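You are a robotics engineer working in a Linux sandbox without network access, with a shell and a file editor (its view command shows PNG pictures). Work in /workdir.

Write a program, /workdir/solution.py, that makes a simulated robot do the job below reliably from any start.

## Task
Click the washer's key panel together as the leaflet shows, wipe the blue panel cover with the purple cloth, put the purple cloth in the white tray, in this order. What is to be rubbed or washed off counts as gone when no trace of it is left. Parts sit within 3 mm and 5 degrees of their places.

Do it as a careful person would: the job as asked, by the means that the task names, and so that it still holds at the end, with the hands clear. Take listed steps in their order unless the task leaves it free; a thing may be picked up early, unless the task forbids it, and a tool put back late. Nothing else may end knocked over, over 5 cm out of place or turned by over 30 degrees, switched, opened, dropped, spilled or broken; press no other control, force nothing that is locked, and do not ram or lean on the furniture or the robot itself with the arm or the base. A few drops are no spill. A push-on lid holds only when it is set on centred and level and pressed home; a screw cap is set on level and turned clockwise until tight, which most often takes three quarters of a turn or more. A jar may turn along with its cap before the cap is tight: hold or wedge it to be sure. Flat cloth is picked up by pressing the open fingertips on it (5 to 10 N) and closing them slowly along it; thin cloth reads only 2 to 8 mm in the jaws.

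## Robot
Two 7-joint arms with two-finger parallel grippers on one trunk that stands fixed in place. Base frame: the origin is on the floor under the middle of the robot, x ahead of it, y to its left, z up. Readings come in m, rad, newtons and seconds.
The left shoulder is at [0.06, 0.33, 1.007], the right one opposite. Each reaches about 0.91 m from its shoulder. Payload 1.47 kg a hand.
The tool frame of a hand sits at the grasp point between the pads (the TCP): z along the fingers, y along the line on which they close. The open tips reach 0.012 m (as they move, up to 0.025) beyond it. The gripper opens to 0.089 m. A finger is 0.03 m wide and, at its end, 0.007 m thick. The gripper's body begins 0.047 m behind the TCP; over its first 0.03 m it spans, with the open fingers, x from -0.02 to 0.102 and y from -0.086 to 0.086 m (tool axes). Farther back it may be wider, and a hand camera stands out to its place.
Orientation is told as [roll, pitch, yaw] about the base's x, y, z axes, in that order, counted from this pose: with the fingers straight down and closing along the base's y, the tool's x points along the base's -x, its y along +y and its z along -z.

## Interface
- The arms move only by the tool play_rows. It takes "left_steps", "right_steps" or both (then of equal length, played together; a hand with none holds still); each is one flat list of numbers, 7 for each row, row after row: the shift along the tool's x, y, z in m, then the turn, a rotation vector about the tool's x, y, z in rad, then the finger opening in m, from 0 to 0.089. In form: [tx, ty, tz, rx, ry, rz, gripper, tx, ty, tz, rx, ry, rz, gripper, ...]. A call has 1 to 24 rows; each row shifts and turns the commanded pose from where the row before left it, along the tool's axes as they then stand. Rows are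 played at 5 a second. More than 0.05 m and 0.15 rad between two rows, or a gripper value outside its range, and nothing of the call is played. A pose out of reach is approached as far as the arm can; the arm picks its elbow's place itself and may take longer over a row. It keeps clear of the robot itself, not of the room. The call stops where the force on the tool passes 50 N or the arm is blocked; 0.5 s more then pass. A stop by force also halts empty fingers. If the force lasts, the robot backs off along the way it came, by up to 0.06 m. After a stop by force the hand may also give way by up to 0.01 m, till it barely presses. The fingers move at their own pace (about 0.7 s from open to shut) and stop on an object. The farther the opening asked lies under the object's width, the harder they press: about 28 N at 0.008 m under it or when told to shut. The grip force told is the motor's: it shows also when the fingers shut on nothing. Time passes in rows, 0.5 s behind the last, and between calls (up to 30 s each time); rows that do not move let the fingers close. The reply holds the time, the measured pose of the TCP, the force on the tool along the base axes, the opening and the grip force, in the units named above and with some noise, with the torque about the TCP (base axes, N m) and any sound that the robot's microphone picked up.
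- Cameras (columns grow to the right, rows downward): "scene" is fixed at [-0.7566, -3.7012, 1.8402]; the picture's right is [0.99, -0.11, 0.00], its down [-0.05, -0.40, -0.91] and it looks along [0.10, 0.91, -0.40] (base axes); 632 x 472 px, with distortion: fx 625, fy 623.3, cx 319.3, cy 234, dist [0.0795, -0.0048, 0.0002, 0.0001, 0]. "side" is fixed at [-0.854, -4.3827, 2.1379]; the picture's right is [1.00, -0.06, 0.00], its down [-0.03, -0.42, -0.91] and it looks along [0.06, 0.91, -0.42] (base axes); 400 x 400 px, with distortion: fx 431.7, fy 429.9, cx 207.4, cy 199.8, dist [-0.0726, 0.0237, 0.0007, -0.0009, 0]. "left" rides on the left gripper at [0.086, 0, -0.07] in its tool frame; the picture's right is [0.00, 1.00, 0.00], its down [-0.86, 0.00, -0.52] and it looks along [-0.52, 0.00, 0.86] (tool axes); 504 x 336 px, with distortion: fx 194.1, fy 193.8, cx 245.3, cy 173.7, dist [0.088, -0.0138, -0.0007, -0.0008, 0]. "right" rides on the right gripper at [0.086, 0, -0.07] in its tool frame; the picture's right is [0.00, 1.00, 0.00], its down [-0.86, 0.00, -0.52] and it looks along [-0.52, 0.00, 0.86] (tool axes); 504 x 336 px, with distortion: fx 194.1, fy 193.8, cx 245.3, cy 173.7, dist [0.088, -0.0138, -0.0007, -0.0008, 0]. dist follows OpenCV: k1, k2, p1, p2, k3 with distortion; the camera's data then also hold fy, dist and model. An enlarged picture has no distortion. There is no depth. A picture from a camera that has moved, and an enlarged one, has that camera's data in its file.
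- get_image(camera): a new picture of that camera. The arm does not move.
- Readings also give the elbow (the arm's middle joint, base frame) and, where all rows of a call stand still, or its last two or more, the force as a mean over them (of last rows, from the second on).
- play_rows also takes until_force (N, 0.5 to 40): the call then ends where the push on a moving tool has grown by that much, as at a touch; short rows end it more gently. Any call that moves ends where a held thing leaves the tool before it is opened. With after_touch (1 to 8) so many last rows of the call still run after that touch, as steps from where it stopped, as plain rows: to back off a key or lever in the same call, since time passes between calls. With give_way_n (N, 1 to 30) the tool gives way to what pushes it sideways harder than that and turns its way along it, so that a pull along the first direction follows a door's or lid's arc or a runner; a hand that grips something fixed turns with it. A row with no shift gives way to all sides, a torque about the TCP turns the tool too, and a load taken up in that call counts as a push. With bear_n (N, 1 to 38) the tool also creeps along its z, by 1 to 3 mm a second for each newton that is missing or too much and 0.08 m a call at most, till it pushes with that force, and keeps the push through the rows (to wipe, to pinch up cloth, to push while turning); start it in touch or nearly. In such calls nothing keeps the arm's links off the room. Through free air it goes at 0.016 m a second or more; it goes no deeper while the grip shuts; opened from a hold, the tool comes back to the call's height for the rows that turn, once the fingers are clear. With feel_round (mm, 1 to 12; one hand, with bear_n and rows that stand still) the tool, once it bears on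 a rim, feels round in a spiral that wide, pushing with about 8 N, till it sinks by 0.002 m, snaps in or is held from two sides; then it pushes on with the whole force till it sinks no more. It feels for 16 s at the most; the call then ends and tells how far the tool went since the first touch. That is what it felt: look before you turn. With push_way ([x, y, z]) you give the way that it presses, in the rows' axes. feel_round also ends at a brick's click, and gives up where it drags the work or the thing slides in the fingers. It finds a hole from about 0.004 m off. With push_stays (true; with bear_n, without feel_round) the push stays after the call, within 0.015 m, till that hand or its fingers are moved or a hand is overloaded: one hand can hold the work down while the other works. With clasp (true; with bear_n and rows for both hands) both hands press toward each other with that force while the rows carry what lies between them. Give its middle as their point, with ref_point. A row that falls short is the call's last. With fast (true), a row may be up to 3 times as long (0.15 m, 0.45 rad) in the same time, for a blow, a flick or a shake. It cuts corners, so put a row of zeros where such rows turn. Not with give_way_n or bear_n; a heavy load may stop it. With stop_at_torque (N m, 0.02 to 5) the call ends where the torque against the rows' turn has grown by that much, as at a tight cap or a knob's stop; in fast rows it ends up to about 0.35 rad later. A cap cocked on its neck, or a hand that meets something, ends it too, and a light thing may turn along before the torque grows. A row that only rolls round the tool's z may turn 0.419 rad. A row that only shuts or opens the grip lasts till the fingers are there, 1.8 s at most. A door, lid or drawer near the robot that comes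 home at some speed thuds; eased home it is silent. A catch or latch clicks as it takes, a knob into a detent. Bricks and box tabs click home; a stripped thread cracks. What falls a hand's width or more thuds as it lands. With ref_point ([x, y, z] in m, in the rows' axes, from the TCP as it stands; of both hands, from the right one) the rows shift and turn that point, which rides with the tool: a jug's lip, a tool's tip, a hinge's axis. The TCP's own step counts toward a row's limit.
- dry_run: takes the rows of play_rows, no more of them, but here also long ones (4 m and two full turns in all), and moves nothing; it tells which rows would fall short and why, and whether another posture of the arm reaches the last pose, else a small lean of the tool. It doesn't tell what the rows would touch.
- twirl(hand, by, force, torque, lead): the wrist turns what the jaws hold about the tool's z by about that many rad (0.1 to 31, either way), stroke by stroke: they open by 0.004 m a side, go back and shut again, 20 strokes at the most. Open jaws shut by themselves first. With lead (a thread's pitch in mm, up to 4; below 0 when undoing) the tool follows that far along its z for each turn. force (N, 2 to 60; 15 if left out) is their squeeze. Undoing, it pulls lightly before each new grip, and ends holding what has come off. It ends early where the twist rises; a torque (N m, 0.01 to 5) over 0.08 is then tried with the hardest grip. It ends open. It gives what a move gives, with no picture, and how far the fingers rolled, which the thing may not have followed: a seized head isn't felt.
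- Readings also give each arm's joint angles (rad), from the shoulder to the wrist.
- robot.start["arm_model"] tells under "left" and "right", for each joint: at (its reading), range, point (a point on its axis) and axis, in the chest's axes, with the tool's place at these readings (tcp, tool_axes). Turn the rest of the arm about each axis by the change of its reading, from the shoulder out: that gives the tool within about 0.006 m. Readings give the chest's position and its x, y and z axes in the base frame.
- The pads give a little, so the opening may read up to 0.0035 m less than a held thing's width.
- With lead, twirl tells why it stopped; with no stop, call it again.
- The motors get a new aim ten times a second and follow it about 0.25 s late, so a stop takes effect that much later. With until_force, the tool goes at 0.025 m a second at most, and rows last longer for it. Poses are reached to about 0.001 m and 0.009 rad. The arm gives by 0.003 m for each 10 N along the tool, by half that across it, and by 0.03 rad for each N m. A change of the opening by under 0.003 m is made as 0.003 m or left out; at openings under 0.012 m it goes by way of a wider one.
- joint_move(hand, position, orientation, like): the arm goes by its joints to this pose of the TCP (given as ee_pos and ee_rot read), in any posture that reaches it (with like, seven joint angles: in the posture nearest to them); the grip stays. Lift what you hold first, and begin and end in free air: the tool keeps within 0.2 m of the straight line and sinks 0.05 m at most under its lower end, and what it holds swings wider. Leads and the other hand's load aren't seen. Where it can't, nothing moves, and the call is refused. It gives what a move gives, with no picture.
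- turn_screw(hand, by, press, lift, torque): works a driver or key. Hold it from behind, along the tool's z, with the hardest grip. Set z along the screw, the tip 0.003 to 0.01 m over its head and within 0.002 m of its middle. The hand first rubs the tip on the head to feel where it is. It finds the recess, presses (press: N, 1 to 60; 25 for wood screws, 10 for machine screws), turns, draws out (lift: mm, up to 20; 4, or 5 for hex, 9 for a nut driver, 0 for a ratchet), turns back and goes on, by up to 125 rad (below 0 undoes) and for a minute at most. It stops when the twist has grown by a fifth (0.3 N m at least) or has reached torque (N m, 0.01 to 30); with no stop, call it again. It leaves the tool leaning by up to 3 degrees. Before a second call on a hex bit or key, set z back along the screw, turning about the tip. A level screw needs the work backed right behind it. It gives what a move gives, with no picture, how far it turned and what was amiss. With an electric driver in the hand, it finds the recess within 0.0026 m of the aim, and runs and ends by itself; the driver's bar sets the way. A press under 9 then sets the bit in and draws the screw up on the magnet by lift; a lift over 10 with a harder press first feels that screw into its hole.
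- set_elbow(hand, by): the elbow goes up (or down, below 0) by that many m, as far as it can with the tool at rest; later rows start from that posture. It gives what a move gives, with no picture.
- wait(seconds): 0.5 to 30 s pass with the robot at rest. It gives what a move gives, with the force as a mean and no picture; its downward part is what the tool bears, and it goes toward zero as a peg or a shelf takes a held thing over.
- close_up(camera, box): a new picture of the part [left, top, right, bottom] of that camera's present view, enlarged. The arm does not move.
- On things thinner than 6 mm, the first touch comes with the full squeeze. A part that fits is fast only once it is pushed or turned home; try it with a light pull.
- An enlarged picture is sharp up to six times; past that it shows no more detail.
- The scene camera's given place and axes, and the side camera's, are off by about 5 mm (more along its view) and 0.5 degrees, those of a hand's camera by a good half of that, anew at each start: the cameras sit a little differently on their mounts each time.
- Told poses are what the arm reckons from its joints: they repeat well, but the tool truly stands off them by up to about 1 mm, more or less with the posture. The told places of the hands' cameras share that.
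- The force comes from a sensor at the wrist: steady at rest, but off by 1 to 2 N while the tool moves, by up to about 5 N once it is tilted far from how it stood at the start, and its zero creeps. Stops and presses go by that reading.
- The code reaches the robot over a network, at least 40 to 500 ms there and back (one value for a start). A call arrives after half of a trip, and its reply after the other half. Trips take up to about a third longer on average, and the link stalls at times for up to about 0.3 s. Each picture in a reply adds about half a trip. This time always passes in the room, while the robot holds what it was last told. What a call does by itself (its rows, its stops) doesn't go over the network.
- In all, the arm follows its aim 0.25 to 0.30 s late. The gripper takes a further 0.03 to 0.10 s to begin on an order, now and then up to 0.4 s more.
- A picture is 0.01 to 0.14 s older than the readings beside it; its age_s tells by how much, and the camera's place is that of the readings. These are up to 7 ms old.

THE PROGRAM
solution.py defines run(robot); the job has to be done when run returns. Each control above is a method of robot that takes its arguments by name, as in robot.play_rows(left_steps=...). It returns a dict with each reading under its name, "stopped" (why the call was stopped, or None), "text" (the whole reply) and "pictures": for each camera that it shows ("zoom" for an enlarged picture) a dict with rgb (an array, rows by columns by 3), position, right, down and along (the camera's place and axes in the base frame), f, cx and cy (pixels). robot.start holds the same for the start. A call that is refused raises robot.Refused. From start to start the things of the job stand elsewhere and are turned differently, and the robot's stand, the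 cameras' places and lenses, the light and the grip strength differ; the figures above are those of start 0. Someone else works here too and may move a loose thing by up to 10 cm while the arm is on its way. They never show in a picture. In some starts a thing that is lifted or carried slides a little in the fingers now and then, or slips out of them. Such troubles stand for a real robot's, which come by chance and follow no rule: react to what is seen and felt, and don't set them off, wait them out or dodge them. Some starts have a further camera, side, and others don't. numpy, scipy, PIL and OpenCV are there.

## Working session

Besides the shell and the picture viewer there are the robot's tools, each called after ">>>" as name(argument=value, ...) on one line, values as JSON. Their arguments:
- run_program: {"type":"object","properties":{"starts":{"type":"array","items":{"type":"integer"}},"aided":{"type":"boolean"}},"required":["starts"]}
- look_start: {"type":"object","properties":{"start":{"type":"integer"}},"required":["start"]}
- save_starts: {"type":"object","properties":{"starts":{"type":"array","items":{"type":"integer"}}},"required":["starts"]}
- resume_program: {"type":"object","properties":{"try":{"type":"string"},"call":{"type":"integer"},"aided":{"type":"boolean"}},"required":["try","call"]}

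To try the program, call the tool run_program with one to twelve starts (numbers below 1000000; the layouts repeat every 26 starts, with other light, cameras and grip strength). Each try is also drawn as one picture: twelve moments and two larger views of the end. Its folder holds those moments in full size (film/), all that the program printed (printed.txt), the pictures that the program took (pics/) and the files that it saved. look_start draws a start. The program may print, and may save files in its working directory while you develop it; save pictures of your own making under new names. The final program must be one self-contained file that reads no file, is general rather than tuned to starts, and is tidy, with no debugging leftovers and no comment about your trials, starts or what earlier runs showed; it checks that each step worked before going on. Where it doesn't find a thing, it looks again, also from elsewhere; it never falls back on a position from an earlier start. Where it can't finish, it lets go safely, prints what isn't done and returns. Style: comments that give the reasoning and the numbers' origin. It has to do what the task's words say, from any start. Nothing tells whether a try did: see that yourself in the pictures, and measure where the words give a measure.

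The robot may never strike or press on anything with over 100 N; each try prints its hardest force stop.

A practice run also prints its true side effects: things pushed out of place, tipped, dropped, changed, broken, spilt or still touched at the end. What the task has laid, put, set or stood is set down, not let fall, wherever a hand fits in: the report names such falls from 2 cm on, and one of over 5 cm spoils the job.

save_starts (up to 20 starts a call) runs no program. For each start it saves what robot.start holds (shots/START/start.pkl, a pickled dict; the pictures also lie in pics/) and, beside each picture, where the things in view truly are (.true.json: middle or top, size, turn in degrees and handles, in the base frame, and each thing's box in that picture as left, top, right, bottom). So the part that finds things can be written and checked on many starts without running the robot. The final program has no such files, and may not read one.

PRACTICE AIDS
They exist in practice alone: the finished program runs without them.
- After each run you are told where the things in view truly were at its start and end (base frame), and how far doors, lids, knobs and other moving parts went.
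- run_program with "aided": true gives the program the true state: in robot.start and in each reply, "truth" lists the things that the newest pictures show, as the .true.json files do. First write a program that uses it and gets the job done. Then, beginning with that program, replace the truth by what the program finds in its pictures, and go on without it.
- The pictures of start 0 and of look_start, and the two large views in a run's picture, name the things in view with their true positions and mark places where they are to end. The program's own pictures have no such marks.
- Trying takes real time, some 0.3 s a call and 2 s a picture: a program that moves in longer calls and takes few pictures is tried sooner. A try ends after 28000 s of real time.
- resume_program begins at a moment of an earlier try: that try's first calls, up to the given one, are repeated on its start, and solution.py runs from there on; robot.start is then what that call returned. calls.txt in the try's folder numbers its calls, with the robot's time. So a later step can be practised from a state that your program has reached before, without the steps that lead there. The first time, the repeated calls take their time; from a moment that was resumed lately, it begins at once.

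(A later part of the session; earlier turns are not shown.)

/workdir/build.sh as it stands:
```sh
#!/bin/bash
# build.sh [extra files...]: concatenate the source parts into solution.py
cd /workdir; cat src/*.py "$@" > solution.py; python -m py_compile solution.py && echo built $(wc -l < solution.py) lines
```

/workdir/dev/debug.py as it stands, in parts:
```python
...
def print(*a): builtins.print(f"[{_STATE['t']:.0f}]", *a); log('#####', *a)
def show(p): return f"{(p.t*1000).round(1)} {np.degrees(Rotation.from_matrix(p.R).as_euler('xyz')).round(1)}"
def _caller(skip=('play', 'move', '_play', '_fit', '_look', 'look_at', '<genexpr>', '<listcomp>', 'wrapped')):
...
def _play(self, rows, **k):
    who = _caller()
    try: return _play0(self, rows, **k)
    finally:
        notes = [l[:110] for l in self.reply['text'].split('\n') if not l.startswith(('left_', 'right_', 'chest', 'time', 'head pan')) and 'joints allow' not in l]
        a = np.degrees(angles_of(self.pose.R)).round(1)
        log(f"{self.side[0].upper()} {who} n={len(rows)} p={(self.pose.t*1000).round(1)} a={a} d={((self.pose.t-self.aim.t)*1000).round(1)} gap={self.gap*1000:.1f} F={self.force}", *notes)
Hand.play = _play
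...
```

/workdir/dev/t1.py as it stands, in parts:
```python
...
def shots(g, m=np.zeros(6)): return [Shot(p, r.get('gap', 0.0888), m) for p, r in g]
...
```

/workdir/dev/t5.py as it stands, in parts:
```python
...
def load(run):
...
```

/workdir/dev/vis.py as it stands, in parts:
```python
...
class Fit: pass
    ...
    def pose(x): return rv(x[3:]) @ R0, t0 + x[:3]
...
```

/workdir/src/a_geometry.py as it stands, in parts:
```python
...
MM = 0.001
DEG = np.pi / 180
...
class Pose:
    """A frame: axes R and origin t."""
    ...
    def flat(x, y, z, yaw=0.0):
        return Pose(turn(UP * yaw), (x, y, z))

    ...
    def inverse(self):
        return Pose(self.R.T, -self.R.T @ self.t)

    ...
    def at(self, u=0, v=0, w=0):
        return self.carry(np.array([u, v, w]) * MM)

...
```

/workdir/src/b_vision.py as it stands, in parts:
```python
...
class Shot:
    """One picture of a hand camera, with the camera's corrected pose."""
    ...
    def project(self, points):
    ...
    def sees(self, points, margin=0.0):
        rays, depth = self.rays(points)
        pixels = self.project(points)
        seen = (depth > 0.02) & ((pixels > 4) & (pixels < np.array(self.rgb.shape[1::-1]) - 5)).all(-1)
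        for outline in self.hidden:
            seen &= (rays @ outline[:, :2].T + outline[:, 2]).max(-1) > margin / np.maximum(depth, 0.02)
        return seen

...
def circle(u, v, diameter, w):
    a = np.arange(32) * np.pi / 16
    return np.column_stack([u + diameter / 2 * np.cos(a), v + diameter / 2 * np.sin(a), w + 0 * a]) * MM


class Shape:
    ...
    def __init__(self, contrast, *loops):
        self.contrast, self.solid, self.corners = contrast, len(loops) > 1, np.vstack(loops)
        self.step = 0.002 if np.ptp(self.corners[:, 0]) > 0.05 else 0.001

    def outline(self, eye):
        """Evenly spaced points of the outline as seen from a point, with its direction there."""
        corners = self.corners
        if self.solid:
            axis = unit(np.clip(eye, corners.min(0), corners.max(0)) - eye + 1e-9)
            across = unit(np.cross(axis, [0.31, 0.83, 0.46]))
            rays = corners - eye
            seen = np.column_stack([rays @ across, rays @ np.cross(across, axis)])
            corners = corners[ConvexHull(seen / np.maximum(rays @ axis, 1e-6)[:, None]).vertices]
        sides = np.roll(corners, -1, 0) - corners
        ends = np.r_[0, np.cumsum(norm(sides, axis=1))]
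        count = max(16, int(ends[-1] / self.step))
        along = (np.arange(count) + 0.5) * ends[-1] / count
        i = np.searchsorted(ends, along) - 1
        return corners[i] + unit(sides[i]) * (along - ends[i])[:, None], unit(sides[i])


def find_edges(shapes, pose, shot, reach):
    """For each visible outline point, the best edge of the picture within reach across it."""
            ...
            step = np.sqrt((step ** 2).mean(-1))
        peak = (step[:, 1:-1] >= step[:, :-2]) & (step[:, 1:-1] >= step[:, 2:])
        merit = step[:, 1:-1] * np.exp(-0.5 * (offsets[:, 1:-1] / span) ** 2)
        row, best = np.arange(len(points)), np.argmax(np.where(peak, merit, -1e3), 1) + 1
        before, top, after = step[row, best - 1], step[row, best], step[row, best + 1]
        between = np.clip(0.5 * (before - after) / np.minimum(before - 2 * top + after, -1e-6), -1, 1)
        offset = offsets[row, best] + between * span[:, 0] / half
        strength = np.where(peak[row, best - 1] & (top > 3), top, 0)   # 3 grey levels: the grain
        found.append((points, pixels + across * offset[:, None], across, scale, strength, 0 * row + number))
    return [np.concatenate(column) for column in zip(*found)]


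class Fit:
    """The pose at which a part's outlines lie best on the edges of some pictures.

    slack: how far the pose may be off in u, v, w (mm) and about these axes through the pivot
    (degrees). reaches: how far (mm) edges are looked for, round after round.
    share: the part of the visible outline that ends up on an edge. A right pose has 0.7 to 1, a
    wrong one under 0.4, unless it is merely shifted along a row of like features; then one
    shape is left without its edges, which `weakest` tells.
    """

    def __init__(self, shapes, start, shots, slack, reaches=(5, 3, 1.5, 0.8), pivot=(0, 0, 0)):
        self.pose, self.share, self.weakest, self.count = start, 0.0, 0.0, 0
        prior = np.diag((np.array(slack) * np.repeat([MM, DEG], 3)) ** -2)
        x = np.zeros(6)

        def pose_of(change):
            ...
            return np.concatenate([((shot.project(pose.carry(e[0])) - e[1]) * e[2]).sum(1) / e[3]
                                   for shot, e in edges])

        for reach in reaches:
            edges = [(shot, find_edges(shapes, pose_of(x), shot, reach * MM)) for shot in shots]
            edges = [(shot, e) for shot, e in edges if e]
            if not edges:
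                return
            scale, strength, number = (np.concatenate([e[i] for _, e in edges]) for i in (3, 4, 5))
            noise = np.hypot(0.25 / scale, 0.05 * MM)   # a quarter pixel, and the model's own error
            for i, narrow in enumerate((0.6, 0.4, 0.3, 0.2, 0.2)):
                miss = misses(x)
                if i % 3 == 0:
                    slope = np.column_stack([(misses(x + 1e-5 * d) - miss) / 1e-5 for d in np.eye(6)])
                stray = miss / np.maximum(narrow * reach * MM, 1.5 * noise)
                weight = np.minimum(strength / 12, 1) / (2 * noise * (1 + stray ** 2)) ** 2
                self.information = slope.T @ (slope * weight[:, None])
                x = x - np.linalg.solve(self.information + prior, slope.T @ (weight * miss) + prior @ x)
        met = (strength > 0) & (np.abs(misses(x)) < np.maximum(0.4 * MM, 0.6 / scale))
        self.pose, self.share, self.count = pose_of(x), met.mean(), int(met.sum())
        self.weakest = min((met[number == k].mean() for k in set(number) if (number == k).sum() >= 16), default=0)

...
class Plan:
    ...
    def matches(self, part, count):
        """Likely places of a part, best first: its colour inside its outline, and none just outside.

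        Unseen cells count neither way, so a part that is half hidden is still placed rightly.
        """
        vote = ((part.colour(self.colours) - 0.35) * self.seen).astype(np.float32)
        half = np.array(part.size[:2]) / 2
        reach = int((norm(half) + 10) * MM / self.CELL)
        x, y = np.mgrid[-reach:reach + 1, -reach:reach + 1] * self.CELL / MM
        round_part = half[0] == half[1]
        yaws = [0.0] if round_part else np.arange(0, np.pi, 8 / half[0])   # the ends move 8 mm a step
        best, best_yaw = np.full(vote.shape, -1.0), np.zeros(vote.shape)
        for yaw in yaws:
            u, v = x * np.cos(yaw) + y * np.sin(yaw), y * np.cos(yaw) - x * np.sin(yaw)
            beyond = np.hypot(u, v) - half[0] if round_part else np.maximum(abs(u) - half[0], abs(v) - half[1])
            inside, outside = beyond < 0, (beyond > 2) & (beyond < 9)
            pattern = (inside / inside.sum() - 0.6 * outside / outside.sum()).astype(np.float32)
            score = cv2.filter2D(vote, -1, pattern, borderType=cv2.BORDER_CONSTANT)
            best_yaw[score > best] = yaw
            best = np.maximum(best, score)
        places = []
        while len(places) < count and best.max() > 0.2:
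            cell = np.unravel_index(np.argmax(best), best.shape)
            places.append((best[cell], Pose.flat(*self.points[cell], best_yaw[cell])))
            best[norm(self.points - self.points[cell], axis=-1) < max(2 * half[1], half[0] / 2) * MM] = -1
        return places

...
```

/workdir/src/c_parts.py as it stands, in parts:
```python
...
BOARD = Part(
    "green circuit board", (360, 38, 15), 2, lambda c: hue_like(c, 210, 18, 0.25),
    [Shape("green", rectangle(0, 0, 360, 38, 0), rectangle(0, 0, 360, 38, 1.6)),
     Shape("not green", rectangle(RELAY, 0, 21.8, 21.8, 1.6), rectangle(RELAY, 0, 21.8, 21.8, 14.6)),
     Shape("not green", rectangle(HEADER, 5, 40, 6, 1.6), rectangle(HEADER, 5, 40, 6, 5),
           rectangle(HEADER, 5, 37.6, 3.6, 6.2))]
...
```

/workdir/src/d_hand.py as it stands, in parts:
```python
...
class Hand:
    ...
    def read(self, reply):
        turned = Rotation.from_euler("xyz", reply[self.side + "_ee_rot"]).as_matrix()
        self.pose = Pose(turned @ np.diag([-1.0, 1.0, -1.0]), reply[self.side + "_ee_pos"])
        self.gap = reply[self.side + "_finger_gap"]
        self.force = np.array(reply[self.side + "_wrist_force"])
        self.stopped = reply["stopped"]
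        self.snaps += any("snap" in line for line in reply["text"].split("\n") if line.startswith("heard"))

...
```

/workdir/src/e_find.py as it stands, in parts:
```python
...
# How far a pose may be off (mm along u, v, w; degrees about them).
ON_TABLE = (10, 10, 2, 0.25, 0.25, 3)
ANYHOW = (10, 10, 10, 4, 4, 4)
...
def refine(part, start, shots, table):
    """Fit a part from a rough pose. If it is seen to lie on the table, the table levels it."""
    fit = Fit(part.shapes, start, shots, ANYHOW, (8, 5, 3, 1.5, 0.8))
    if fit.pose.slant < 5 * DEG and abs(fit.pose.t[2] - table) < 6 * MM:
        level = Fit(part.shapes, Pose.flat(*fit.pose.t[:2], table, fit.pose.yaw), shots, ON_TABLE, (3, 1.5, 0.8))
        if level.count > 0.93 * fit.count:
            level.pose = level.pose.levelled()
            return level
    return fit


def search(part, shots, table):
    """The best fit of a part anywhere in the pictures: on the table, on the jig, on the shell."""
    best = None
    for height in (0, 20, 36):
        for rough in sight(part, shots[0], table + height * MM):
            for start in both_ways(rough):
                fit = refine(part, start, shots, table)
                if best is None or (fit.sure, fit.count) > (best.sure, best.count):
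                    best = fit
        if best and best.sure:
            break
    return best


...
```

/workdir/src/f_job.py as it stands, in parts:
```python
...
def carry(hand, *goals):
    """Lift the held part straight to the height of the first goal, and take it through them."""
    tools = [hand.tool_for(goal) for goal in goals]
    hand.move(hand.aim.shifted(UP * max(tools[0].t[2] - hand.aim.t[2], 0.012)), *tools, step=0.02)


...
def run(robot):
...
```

```bash
cd /workdir; sed -n 155,158p runs/019_start30/calls.txt | cut -c1-900; python - <<'E'
import sys, pickle; sys.path.insert(0,'dev')
s=pickle.load(open('/workdir/shots/3/start.pkl','rb'))
for side in ('left','right'):
    m=s['arm_model'][side]; print(side, m['range'], m['axis'][6], m['tool_axes'], m['at'])
print(s['text'])
E
cat dev/kin.py | cut -c1-220; head -c 1500 runs/019_start30/calls.txt
```

```text
155 269.1 s close_up
156 271.0 s play_rows
157 273.1 s play_rows
158 274.7 s play_rows
left [[-3.05433, 3.05433], [-2.02458, 2.05949], [-3.05433, 3.05433], [-0.05236, 3.15905], [-3.05433, 3.05433], [-1.65806, 3.10669], [-3.05433, 3.05433]] [0.0002, 0.0006, 1.0] [[-1.0, -0.0007, 0.0002], [-0.0007, 1.0, -0.0006], [-0.0002, -0.0006, -1.0]] [0.65188, -0.35675, -0.25482, 2.02022, -0.08796, 1.468, -2.7194]
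right [[-3.05433, 3.05433], [-2.02458, 2.05949], [-3.05433, 3.05433], [-0.05236, 3.15905], [-3.05433, 3.05433], [-1.65806, 3.10669], [-3.05433, 3.05433]] [-0.0002, 0.0, -1.0] [[-1.0, 0.0007, 0.0002], [0.0007, 1.0, 0.0], [-0.0002, 0.0, -1.0]] [-0.57875, 0.13334, -0.05393, 1.76488, 0.00733, 1.24372, 2.50769]
time: 0.0
left_ee_pos: [0.415, 0.206, 1.0942]
left_ee_rot: [0.0, 0.0, 0.0]
left_wrist_force: [0.0, 0.0, 0.0]
left_torque: [0.0, 0.0, 0.0]
left_finger_gap: 0.0888
left_grasp_force: 0.0
left_joint angles: [0.651, -0.356, -0.255, 2.019, -0.087, 1.468, -2.719]
left_elbow: [0.025, 0.3742, 1.2991]
right_ee_pos: [0.4771, -0.6341, 1.0068]
right_ee_rot: [0.0, 0.0, -0.002]
right_wrist_force: [0.0, 0.0, 0.0]
right_torque: [0.0, 0.0, 0.0]
right_finger_gap: 0.0888
right_grasp_force: 0.0
right_joint angles: [-0.579, 0.133, -0.054, 1.765, 0.007, 1.244, 2.508]
right_elbow: [0.1341, -0.382, 1.29]
chest position: [-0.0001, 0.0001, 1.0069]
chest axes: [[1.0, -0.0004, 0.0], [0.0004, 1.0, 0.0], [0.0, 0.0, 1.0]]
import numpy as np, pickle
from scipy.spatial.transform import Rotation as Rot
from scipy.optimize import least_squares
R0 = np.diag([-1.0, 1.0, -1.0])
def rot(roll=0., pitch=0., yaw=0.):
    return Rot.from_euler('xyz', [roll, pitch, yaw]).as_matrix() @ R0
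class Kin:
    def __init__(s, start, side):
        m = start['arm_model'][side]
        s.at = np.array(m['at']); s.rng = np.array(m['range']); s.pt = np.array(m['point']) + np.array(start['chest position'])
        s.ax = np.array(m['axis']); s.ax /= np.linalg.norm(s.ax, axis=1)[:, None]
        s.tcp = np.array(m['tcp']) + np.array(start['chest position']); s.R = np.array(m['tool_axes']).T
    def fk(s, q, pts=False):
        R = np.eye(3); t = np.zeros(3); P = []
        for i in range(7):
            P.append(R @ s.pt[i] + t)
            Ri = Rot.from_rotvec(s.ax[i]*(q[i]-s.at[i])).as_matrix()
            t = t + R @ (s.pt[i] - Ri @ s.pt[i]); R = R @ Ri
        if pts: return np.array(P)
        return R @ s.tcp + t, R @ s.R
    def wrist(s, p, R):
        "distance from shoulder to the wrist centre for the best / worst last joint"
        z = R[:, 2]; c = p - z*0.247
        d = c - s.pt[0]; dz = d @ z; dr = np.linalg.norm(d - dz*z)
        return np.hypot(dz, dr-0.076)
if __name__ == '__main__':
    st = pickle.load(open('shots/0/start.pkl', 'rb'))
    for side in ('left', 'right'):
        k = Kin(st, side)
        print(side, np.linalg.norm(k.pt[3]-k.pt[1]), np.linalg.norm(k.pt[4]-k.pt[3]), k.pt[6]-k.pt[5], k.tcp-k.pt[6])
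    L, R = Kin(st, 'left'), Kin(st, 'right')
    print(R.fk([0.553, 1.08, 0.084, 0.471, -0.161, 1.464, -2.548]), R.wrist(np.array([0.6842, 0.0505, 0.9492]), rot(0,-0.152,0)))
    for name, k, sg in (('L', L, 1), ('R', R, -1)):
      for y in (0.23, 0.15, 0.1, 0.05, 0.02, -0.02, -0.06, -0.1, -0.13):
        for z in (0.78, 0.83):
            p = np.array([0.76, y, z])
            print(name, y, z, 'pitch', [round(k.wrist(p, rot(0, -np.radians(a), 0)), 3) for a in (0, 5, 10, 15, 20, 25, 30)], 'roll', [round(k.wrist(p, rot(-sg*np.radians(a), 0, 0)), 3) for a in (10, 20, 30, 40, 50)])
1 3.1 s play_rows
2 6.3 s play_rows
3 9.3 s play_rows
4 11.9 s play_rows
5 12.1 s get_image
6 15.8 s play_rows
7 16.0 s get_image
8 16.4 s close_up
9 20.0 s play_rows
10 20.3 s get_image
11 20.7 s close_up
12 25.1 s play_rows
13 25.3 s get_image
14 25.7 s close_up
15 29.7 s play_rows
16 30.0 s get_image
17 30.4 s close_up
18 35.0 s play_rows
19 35.3 s get_image
20 35.6 s close_up
21 38.9 s play_rows
22 40.9 s play_rows
23 41.1 s get_image
24 44.7 s play_rows
25 44.9 s get_image
26 45.3 s close_up
27 48.9 s play_rows
28 49.2 s get_image
29 49.5 s close_up
30 54.0 s play_rows
31 54.2 s get_image
32 54.6 s close_up
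33 59.0 s play_rows
34 59.3 s get_image
35 59.7 s close_up
36 63.8 s play_rows
37 64.0 s get_image
38 64.4 s close_up
39 67.4 s play_rows
40 70.0 s play_rows
41 70.2 s get_image
42 74.8 s play_rows
43 75.0 s get_image
44 75.4 s close_up
45 75.8 s close_up
46 78.4 s play_rows
47 78.6 s get_image
48 81.9 s play_rows
49 82.2 s get_image
50 84.0 s play_rows
51 86.0 s play_rows
52 87.2 s play_rows
53 89.0 s play_rows
54 93.2 s play_rows
55 94.2 s play_rows
56 98.6 s play_rows
57 104.3 s play_rows
58 106.0 s play_rows
59 108.7 s play_rows
60 110.6 s play_rows
61 110.9 s get_image
62 111.2 s close_up
63 111.6 s close_up
64 114.2 s play_rows
65 114.6 s get_image
66 117.8 s play_rows
67 118.1 s get_image
68 119.9 s play_rows
69 121.9 s play_rows
70 123.1 s play_rows
71 125.1 s play_rows
72 130.4 s play_rows
73 131.4 s play_rows
74 136.2 s play_rows
75 141.8 s play_rows
76 143.
```

```bash
cd /workdir; python - <<'E'
def sub(p,a,b,n=1):
    s=open(p).read(); assert s.count(a)>=1,(p,a); open(p,'w').write(s.replace(a,b))
p='src/b_vision.py'
sub(p,'''        found.append((points, pixels + across * offset[:, None], across, scale, strength, 0 * row + number))''',
'''        # The two ends of a long outline count as features of their own.
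        end = np.sign(points[:, 0]) * (abs(directions[:, 1]) > 0.7) * (shape.length > 0.15)
        found.append((points, pixels + across * offset[:, None], across, scale, strength, 3 * number + end))''')
sub(p,'''        self.step = 0.002 if np.ptp(self.corners[:, 0]) > 0.05 else 0.001''','''        self.length = np.ptp(self.corners[:, 0])''')
sub(p,'''int(ends[-1] / self.step))''','''int(ends[-1] / (2 * MM if self.length > 0.05 else MM)))''')
sub(p,'scale, strength, number = (','scale, strength, feature = (')
sub(p,'''        self.weakest = min((met[number == k].mean() for k in set(number) if (number == k).sum() >= 16), default=0)''',
'''        features = (met[feature == k] for k in set(feature))
        self.weakest = min((points.mean() for points in features if len(points) >= 14), default=0)''')
sub(p,'shape is left without its edges','feature is left without its edges')
sub(p,'max(2 * half[1], half[0] / 2) * MM','max(2 * half[1], half[0]) * MM')
p='src/e_find.py'
sub(p,'''    """Fit a part from a rough pose. If it is seen to lie on the table, the table levels it."""
    fit = Fit(part.shapes, start, shots, ANYHOW, (8, 5, 3, 1.5, 0.8))
    if fit.pose.slant < 5 * DEG and abs(fit.pose.t[2] - table) < 6 * MM:
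        level = Fit(part.shapes, Pose.flat(*fit.pose.t[:2], table, fit.pose.yaw), shots, ON_TABLE, (3, 1.5, 0.8))
        if level.count > 0.93 * fit.count:
''','''    """Fit a part from a rough pose. One picture tells the roll of a narrow thing badly, so it is
    taken to lie level if that explains the edges about as well."""
    fit = Fit(part.shapes, start, shots, ANYHOW, (8, 5, 3, 1.5, 0.8))
    if fit.share > 0.3 and fit.pose.slant < 15 * DEG:
        face = fit.pose.at(w=part.face)
        height = face[2] - part.face * MM
        start = Pose.flat(*face[:2], table if abs(height - table) < 5 * MM else height, fit.pose.yaw)
        level = Fit(part.shapes, start, shots, LEVEL, (3, 1.5, 0.8))
        if level.count > 0.94 * fit.count:
''')
sub(p,'ON_TABLE = (10, 10, 2, 0.25, 0.25, 3)','LEVEL = (10, 10, 2, 0.2, 0.2, 3)')
sub(p,'for height in (0, 20, 36):','for height in (0, 12, 24, 36):')
sub('src/f_job.py','ON_TABLE','LEVEL')
sub('dev/debug.py','''F={self.force}", *notes)''','''F={self.force} q={np.array(self.reply[self.side+'_joint angles']).round(1)}", *notes)''')
sub('dev/debug.py','l[:110] for l in',"(l[:17] if 'as much as' in l else l[:260]) for l in")
E
./build.sh dev/debug.py
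```

```text
built 1328 lines
```

>>> run_program(starts=[30], aided=true)

```text
start 30: the program ran to its end; ended at 314 s after 182 calls; force stops 0; side effects: none; picture: runs/020_start30/film.png
truly, at the start (base frame, m): green circuit board middle [0.669, 0.061, 0.747], turned -91.0 degrees; black display block middle [0.744, -0.309, 0.746], turned -118.0 degrees; blue panel cover middle [0.592, 0.033, 0.747], turned -90.0 degrees; silver key cap middle [0.625, -0.264, 0.75], turned -147.0 degrees; silver key cap middle [0.649, -0.147, 0.75], turned 179.0 degrees; silver key cap middle [0.723, -0.192, 0.75], turned -179.0 degrees; silver key cap middle [0.649, -0.187, 0.75], turned 178.0 degrees; red key cap middle [0.568, -0.217, 0.75], turned -162.0 degrees; green key cap middle [0.769, -0.22, 0.75], turned 171.0 degrees; purple cloth middle [0.62, 0.382, 0.743], its own corners [[0.53, 0.426, 0.742], [0.531, 0.425, 0.745], [0.71, 0.421, 0.745], [0.709, 0.424, 0.742]], 56% lying open; panel tray top [0.86, 0.385, 0.744], turned -90.0 degrees; teal t-shirt middle [0.771, -0.689, 0.742], its own corners (two of the hem, then the upper outer ends) [[0.565, -0.887, 0.742], [0.518, -0.557, 0.742], [0.85, -0.424, 0.743], [0.92, -0.923, 0.743]], the middle of its top edge [0.972, -0.661, 0.742], 100% lying open
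truly, at the end (base frame, m): green circuit board middle [0.761, 0.05, 0.767], turned -90.0 degrees; black display block middle [0.744, -0.309, 0.746], turned -118.0 degrees; blue panel cover middle [0.592, 0.033, 0.747], turned -90.0 degrees; silver key cap middle [0.625, -0.264, 0.75], turned -147.0 degrees; silver key cap middle [0.649, -0.147, 0.75], turned 179.0 degrees; silver key cap middle [0.723, -0.192, 0.75], turned -179.0 degrees; silver key cap middle [0.649, -0.187, 0.75], turned 178.0 degrees; red key cap middle [0.568, -0.217, 0.75], turned -162.0 degrees; green key cap middle [0.769, -0.22, 0.75], turned 171.0 degrees; purple cloth middle [0.62, 0.382, 0.743], its own corners [[0.53, 0.426, 0.742], [0.531, 0.425, 0.745], [0.71, 0.421, 0.745], [0.709, 0.424, 0.742]], 56% lying open; panel tray top [0.86, 0.385, 0.744], turned -90.0 degrees; beige panel shell middle [0.76, 0.05, 0.764], turned -90.0 degrees; teal t-shirt middle [0.771, -0.689, 0.742], its own corners (two of the hem, then the upper outer ends) [[0.565, -0.887, 0.742], [0.518, -0.557, 0.742], [0.85, -0.424, 0.743], [0.92, -0.923, 0.743]], the middle of its top edge [0.972, -0.661, 0.742], 100% lying open; white tray middle [0.86, 0.385, 0.755], turned -90.0 degrees; leaflet middle [1.006, 0.034, 0.873], turned -102.0 degrees
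[109]   the green circuit board is not seen in the fingers as it should be: once more
[144]   the green circuit board is not seen in the fingers as it should be: once more
[177] Done: the board on its pins
[195]   the right arm cannot get where it should: once more
[212]   the right arm cannot get where it should: once more
[228]   the right arm cannot get where it should: once more
[245]   the right arm cannot get where it should: once more
[262]   the right arm cannot get where it should: once more
[280]   the right arm cannot get where it should: once more
[296]   the right arm cannot get where it should: once more
[314] Giving up: the right arm cannot get where it should. Not done: the display on its header, the cover on the shell, the silver cap in hole 1, the silver cap in hole 2, the silver cap in hole 3, the silver cap in hole 4, the red cap in hole 5, the green cap in hole 6, the cover wiped, the cloth in the tray.
```

```bash
cd /workdir; L=runs/020_start30/log.txt; grep -E "^ *[0-9]+ +[0-9.]+ R " $L | head -14 | sed -E 's/ d=\[[^]]*\]//; s/ F=\[[^]]*\]//' | cut -c1-420; grep "find_in_hand" $L | awk '{print $1,$(NF-4),$(NF-2),$NF}' | uniq -c | head -20;  grep "find_in_hand" $L | head -3;  grep -B2 -A1 "PIC.*lower" $L | cut -c1-200 | head -8
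```

```text
   2    6.3 R face_forward<prepare n=12 p=[ 476.  -636.1 1033.2] a=[-0.  -0.  -0.2] gap=88.8 q=[-0.4  0.1 -0.2  1.7  0.   1.3 -0.7]
   3    9.3 R travel<park n=11 p=[ 499.8 -300.2  950.3] a=[-0.1 14.8  0.1] gap=88.8 q=[-0.1 -0.2  0.2  2.4  0.   0.7  0. ]
  22   40.6 R travel<survey n=6 p=[ 593.3 -229.3  954.7] a=[ 0.1 31.1 -0.1] gap=88.8 q=[-0.1 -0.   0.3  2.3 -0.3  0.3  0.4]
  24   44.2 R travel<calibrate n=7 p=[554.3 -95.2 852.1] a=[ 0.1 31.1 -0.1] gap=88.8 q=[ 0.1  0.2  0.3  2.2 -1.1  0.3  1.4]
  27   48.5 R travel<calibrate n=13 p=[586.  -58.  851.9] a=[-80.   30.9  -0.1] gap=88.8 q=[ 0.5  0.7  0.2  1.3 -0.6  1.4  2.3]
  30   53.5 R travel<calibrate n=17 p=[610.  -95.3 856.7] a=[ 0. -0.  0.] gap=88.8 q=[-0.1  0.6  0.6  1.6 -0.4  1.   0.7]
  33   58.6 R travel<calibrate n=17 p=[ 585.9 -131.3  852.4] a=[79.9 31.1  0. ] gap=88.8 q=[-0.9  0.8  1.2  2.1 -0.5  0.6 -0.9]
  36   63.3 R travel<calibrate n=15 p=[532.5 -95.4 839.9] a=[ 0.3 44.9 -0.3] gap=88.8 q=[ 0.9  0.4 -0.1  2.3  1.3 -0.5 -0.5]
  39   66.9 R travel<park n=9 p=[ 500.1 -300.3  950.8] a=[-0.  14.8 -0. ] gap=88.8 q=[-0.4  0.2  0.6  1.8  2.9 -0.9 -2.9]
 104  183.9 R travel<free_spot n=10 p=[576.4 -21.7 935.7] a=[-0.2 30.9  0.1] gap=88.8 q=[ 0.4  0.7  0.6  1.3  2.2 -1.  -1.9]
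 106  186.8 R travel<survey n=8 p=[ 592.8 -230.3  956.5] a=[ 0.2 31.  -0.1] gap=88.8 q=[-0.3  0.4  0.7  1.7  2.5 -0.7 -2.4]
 108  190.4 R travel<find n=10 p=[ 707.1 -308.8  817.1] a=[ 0.1 31.  -0.1] gap=88.8 q=[-0.2  0.9  0.6  1.4  2.3 -0.6 -2.5]
 111  192.9 R travel<hand_over_display n=4 p=[ 707.2 -308.3  825.9] a=[ 0.1 31.   0. ] gap=88.8 q=[-0.3  0.9  0.6  1.3  2.3 -0.6 -2.5]
 112  194.7 R travel<hand_over_display n=16 p=[ 718.9 -309.4  825.6] a=[21.4 23.5  0. ] gap=44.9 q=[-0.4  1.5  1.6  0.8  1.6 -1.3 -3.1] right hand out of reach, approached as far as the arm can: row 5 (row 5: joint 7 at its end (1 is at the shoulder); short by 0.003 m and 0.087 rad)
      1 55 0.76 0.29 454
      1 57 0.72 0.24 427
      1 57 0.72 0.24 430
      1 57 0.72 0.24 426
      1 57 0.72 0.24 428
      1 57 0.72 0.24 426
      1 57 0.72 0.24 427
      1 57 0.72 0.24 428
      1 57 0.25 0.00 150
      1 57 0.72 0.24 427
      1 57 0.72 0.24 430
      1 57 0.72 0.24 428
      1 57 0.72 0.24 426
      1 57 0.72 0.24 429
      1 57 0.72 0.24 428
      1 57 0.72 0.24 430
      2 57 0.72 0.24 426
      1 57 0.72 0.24 428
      1 57 0.72 0.24 427
      1 57 0.25 0.03 149
  55   90.8    fit board find_in_hand<lower_into_seat [760.7  51.8 778.9] [  1.2   0.2 -89.9] moved [-0.6  0.1  0.6] [ 1.2 -0.   0.2] share 0.76 weak 0.29 n 454
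  57   93.2    fit board find_in_hand<lower_into_seat [760.2  51.3 778.9] [  0.3  -0.1 -89.8] moved [-0.1 -0.2  0. ] [ 0.2 -0.1 -0. ] share 0.72 weak 0.24 n 427
  57   93.2    fit board find_in_hand<lower_into_seat [760.2  51.3 778.9] [  0.4  -0.1 -89.8] moved [-0.1 -0.2  3. ] [ 0.2 -0.1 -0. ] share 0.72 weak 0.24 n 430
  53   87.2 L jaws<take n=4 p=[665.8  85.7 771.3] a=[-1.3 15.  -0.2] d=[ 0.1 -0.3 -0.2] gap=22.1 F=[-0.3  0.  -0.3] q=[ 0.4  0.7 -0.   1.7 -0.2  0.5  0.5]
  54   90.8 L carry<fit_board n=14 p=[756.4  73.5 810. ] a=[-0. 15.  0.] d=[ 0.6  0.3 -0.6] gap=22.1 F=[-0.2 -0.1 -0.2] q=[ 0.4  1.  -0.   1.1 -0.1  0.8  0.4]
  55   90.8 PIC 17 left lower_into_seat<fit_board []
  55   90.8    fit board find_in_hand<lower_into_seat [760.7  51.8 778.9] [  1.2   0.2 -89.9] moved [-0.6  0.1  0.6] [ 1.2 -0.   0.2] share 0.76 weak 0.29 n 454
  56   93.2 L nudge<lower_into_seat n=6 p=[756.6  73.  809.9] a=[ 0.2 13.9 -0.3] d=[ 0.2  0.4 -0.2] gap=22.1 F=[ 0.  -0.1 -0.8] q=[ 0.4  1.   0.   1.1 -0.1  0.9  0.4]
  57   93.2 PIC 18 left lower_into_seat<fit_board []
  57   93.2    fit board find_in_hand<lower_into_seat [760.2  51.3 778.9] [  0.3  -0.1 -89.8] moved [-0.1 -0.2  0. ] [ 0.2 -0.1 -0. ] share 0.72 weak 0.24 n 427
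--
```

```bash
cd /workdir; cat > dev/lib.py <<'E'
import pickle, glob, time, sys, os
for f in sorted(glob.glob('/workdir/src/*.py')): exec(open(f).read())
np.set_printoptions(suppress=True, linewidth=220, precision=2)
def show(p): return f"{(p.t*1000).round(1)} {np.degrees(Rotation.from_matrix(p.R).as_euler('xyz')).round(1)}"
def R_(run): return glob.glob(f'/workdir/runs/{run}*')[0]
class Pic:
    def __init__(s, run, n):
        d = pickle.load(open(f'{R_(run)}/shots/{n:03d}.pkl', 'rb')); s.__dict__.update(d)
        s.shots = [Shot(p, d['gap'], Pose(*d['mount']), d['tint']) for p in d['pics']]
        s.tool, s.held = Pose(*d['tool']), Pose(*d['held']); s.expected = s.tool @ s.held
def features(shapes, pose, shots):
    out = {}
    for sh in shots:
        e = find_edges(shapes, pose, sh, 0.8*MM)
        if not e: continue
        miss = ((sh.project(pose.carry(e[0])) - e[1]) * e[2]).sum(1) / e[3]
        met = (e[4] > 0) & (abs(miss) < np.maximum(0.4*MM, 0.6/e[3]))
        for k in set(e[5]): out.setdefault(int(k), []).extend(zip(met[e[5] == k], miss[e[5] == k]*1000))
    return {k: (len(v), round(float(np.mean([a for a, b in v])), 2), round(float(np.median([b for a, b in v])), 2)) for k, v in sorted(out.items())}
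def draw(shot, shapes=(), pose=None, k=1.5, w=None):
    if w: k = w/shot.rgb.shape[1]
    im = cv2.resize(shot.rgb.astype(np.uint8)[:, :, ::-1], None, fx=k, fy=k, interpolation=cv2.INTER_CUBIC)
    for sh in shapes:
        P, _ = sh.outline(pose.inverse().carry(shot.pose.t)); W = pose.carry(P)
        for (u, v), ok in zip(shot.project(W), shot.sees(W)):
            if abs(u) < 2000 and abs(v) < 2000: cv2.circle(im, (int(round(((u+.5)*k-.5)*8)), int(round(((v+.5)*k-.5)*8))), 5, (0, 255, 255) if ok else (0, 0, 255), -1, cv2.LINE_AA, 3)
    return im
def sheet(ims, cols=3, w=504, out='/workdir/pics/a.png', labels=None):
    h = int(w*2/3); cs = []
    for i, im in enumerate(ims):
        k = min(w/im.shape[1], h/im.shape[0]); im = cv2.resize(im, None, fx=k, fy=k, interpolation=cv2.INTER_AREA if k < 1 else cv2.INTER_CUBIC)[:h, :w]
        c = np.zeros((h, w, 3), np.uint8); c[:im.shape[0], :im.shape[1]] = im
        if labels: cv2.putText(c, str(labels[i]), (4, 16), 0, 0.5, (0, 255, 255), 1)
        cs.append(c)
    while len(cs) % cols: cs.append(np.zeros_like(cs[0]))
    cv2.imwrite(out, np.vstack([np.hstack(cs[i:i+cols]) for i in range(0, len(cs), cols)]))
E
cat > dev/pics.py <<'E'
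"pics.py RUN N[.k] ... [cols=3] [w=504]: contact sheet of the program's pictures"
exec(open('/workdir/dev/lib.py').read())
opt = dict(a.split('=') for a in sys.argv[1:] if '=' in a); args = [a for a in sys.argv[1:] if '=' not in a]; ims = []; labels = []
for a in args:
    if 'start' in a: run = a; continue
    n, _, k = a.partition('.'); p = Pic(run, int(n))
    for i, s in enumerate(p.shots):
        if k == '' or int(k) == i: ims.append(draw(s, k=1)); labels.append(f'{run[-6:]} {n}.{i} {p.who}')
sheet(ims, int(opt.get('cols', 3)), int(opt.get('w', 504)), labels=labels)
E
python - <<'E'
exec(open('/workdir/dev/lib.py').read())
ims=[]
for n in (16,17,18):
    p=Pic('020',n); st=p.expected if p.part else Pose.flat(.669,.063,.74,-91.4*DEG)
    f=Fit(BOARD.shapes,st,p.shots,ANYHOW); print(show(f.pose),f.share,features(BOARD.shapes,f.pose,p.shots))
    if n!=17: ims.append(draw(p.shots[0],BOARD.shapes,f.pose,3)[150:600])
cv2.imwrite('pics/a.png',np.vstack(ims))
E
```

```text
[669.6  63.2 739.8] [  1.8  -0.1 -91.4] 0.7976570820021299 {-1: (19, 0.95, -0.13), 0: (361, 1.0, 0.06), 1: (19, 0.68, 0.07), 3: (113, 0.68, 0.05), 6: (98, 0.81, -0.15), 9: (22, 0.91, 0.27), 12: (22, 0.64, 0.38), 15: (48, 0.54, -0.5), 18: (47, 0.51, -0.56), 21: (47, 0.45, -0.63), 24: (47, 0.6, -0.27), 27: (48, 0.67, -0.15), 30: (48, 0.71, -0.08)}
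[760.7  51.8 779. ] [  1.2   0.2 -89.9] 0.7626262626262627 {-1: (3, 1.0, -0.08), 0: (260, 0.95, 0.01), 3: (38, 0.29, -0.02), 6: (98, 0.65, -0.25), 9: (22, 0.77, 0.16), 15: (5, 1.0, -0.33), 18: (47, 0.49, -0.42), 21: (47, 0.55, -0.3), 24: (47, 0.64, -0.3), 27: (28, 0.96, -0.13)}
[760.2  51.2 778.9] [  0.4  -0.1 -89.8] 0.719327731092437 {-1: (3, 1.0, -0.28), 0: (260, 0.88, 0.02), 3: (38, 0.24, -0.07), 6: (98, 0.7, -0.23), 9: (22, 0.91, 0.15), 15: (4, 0.5, -0.39), 18: (47, 0.43, -0.5), 21: (47, 0.51, -0.22), 24: (47, 0.55, -0.36), 27: (28, 1.0, -0.1)}
```

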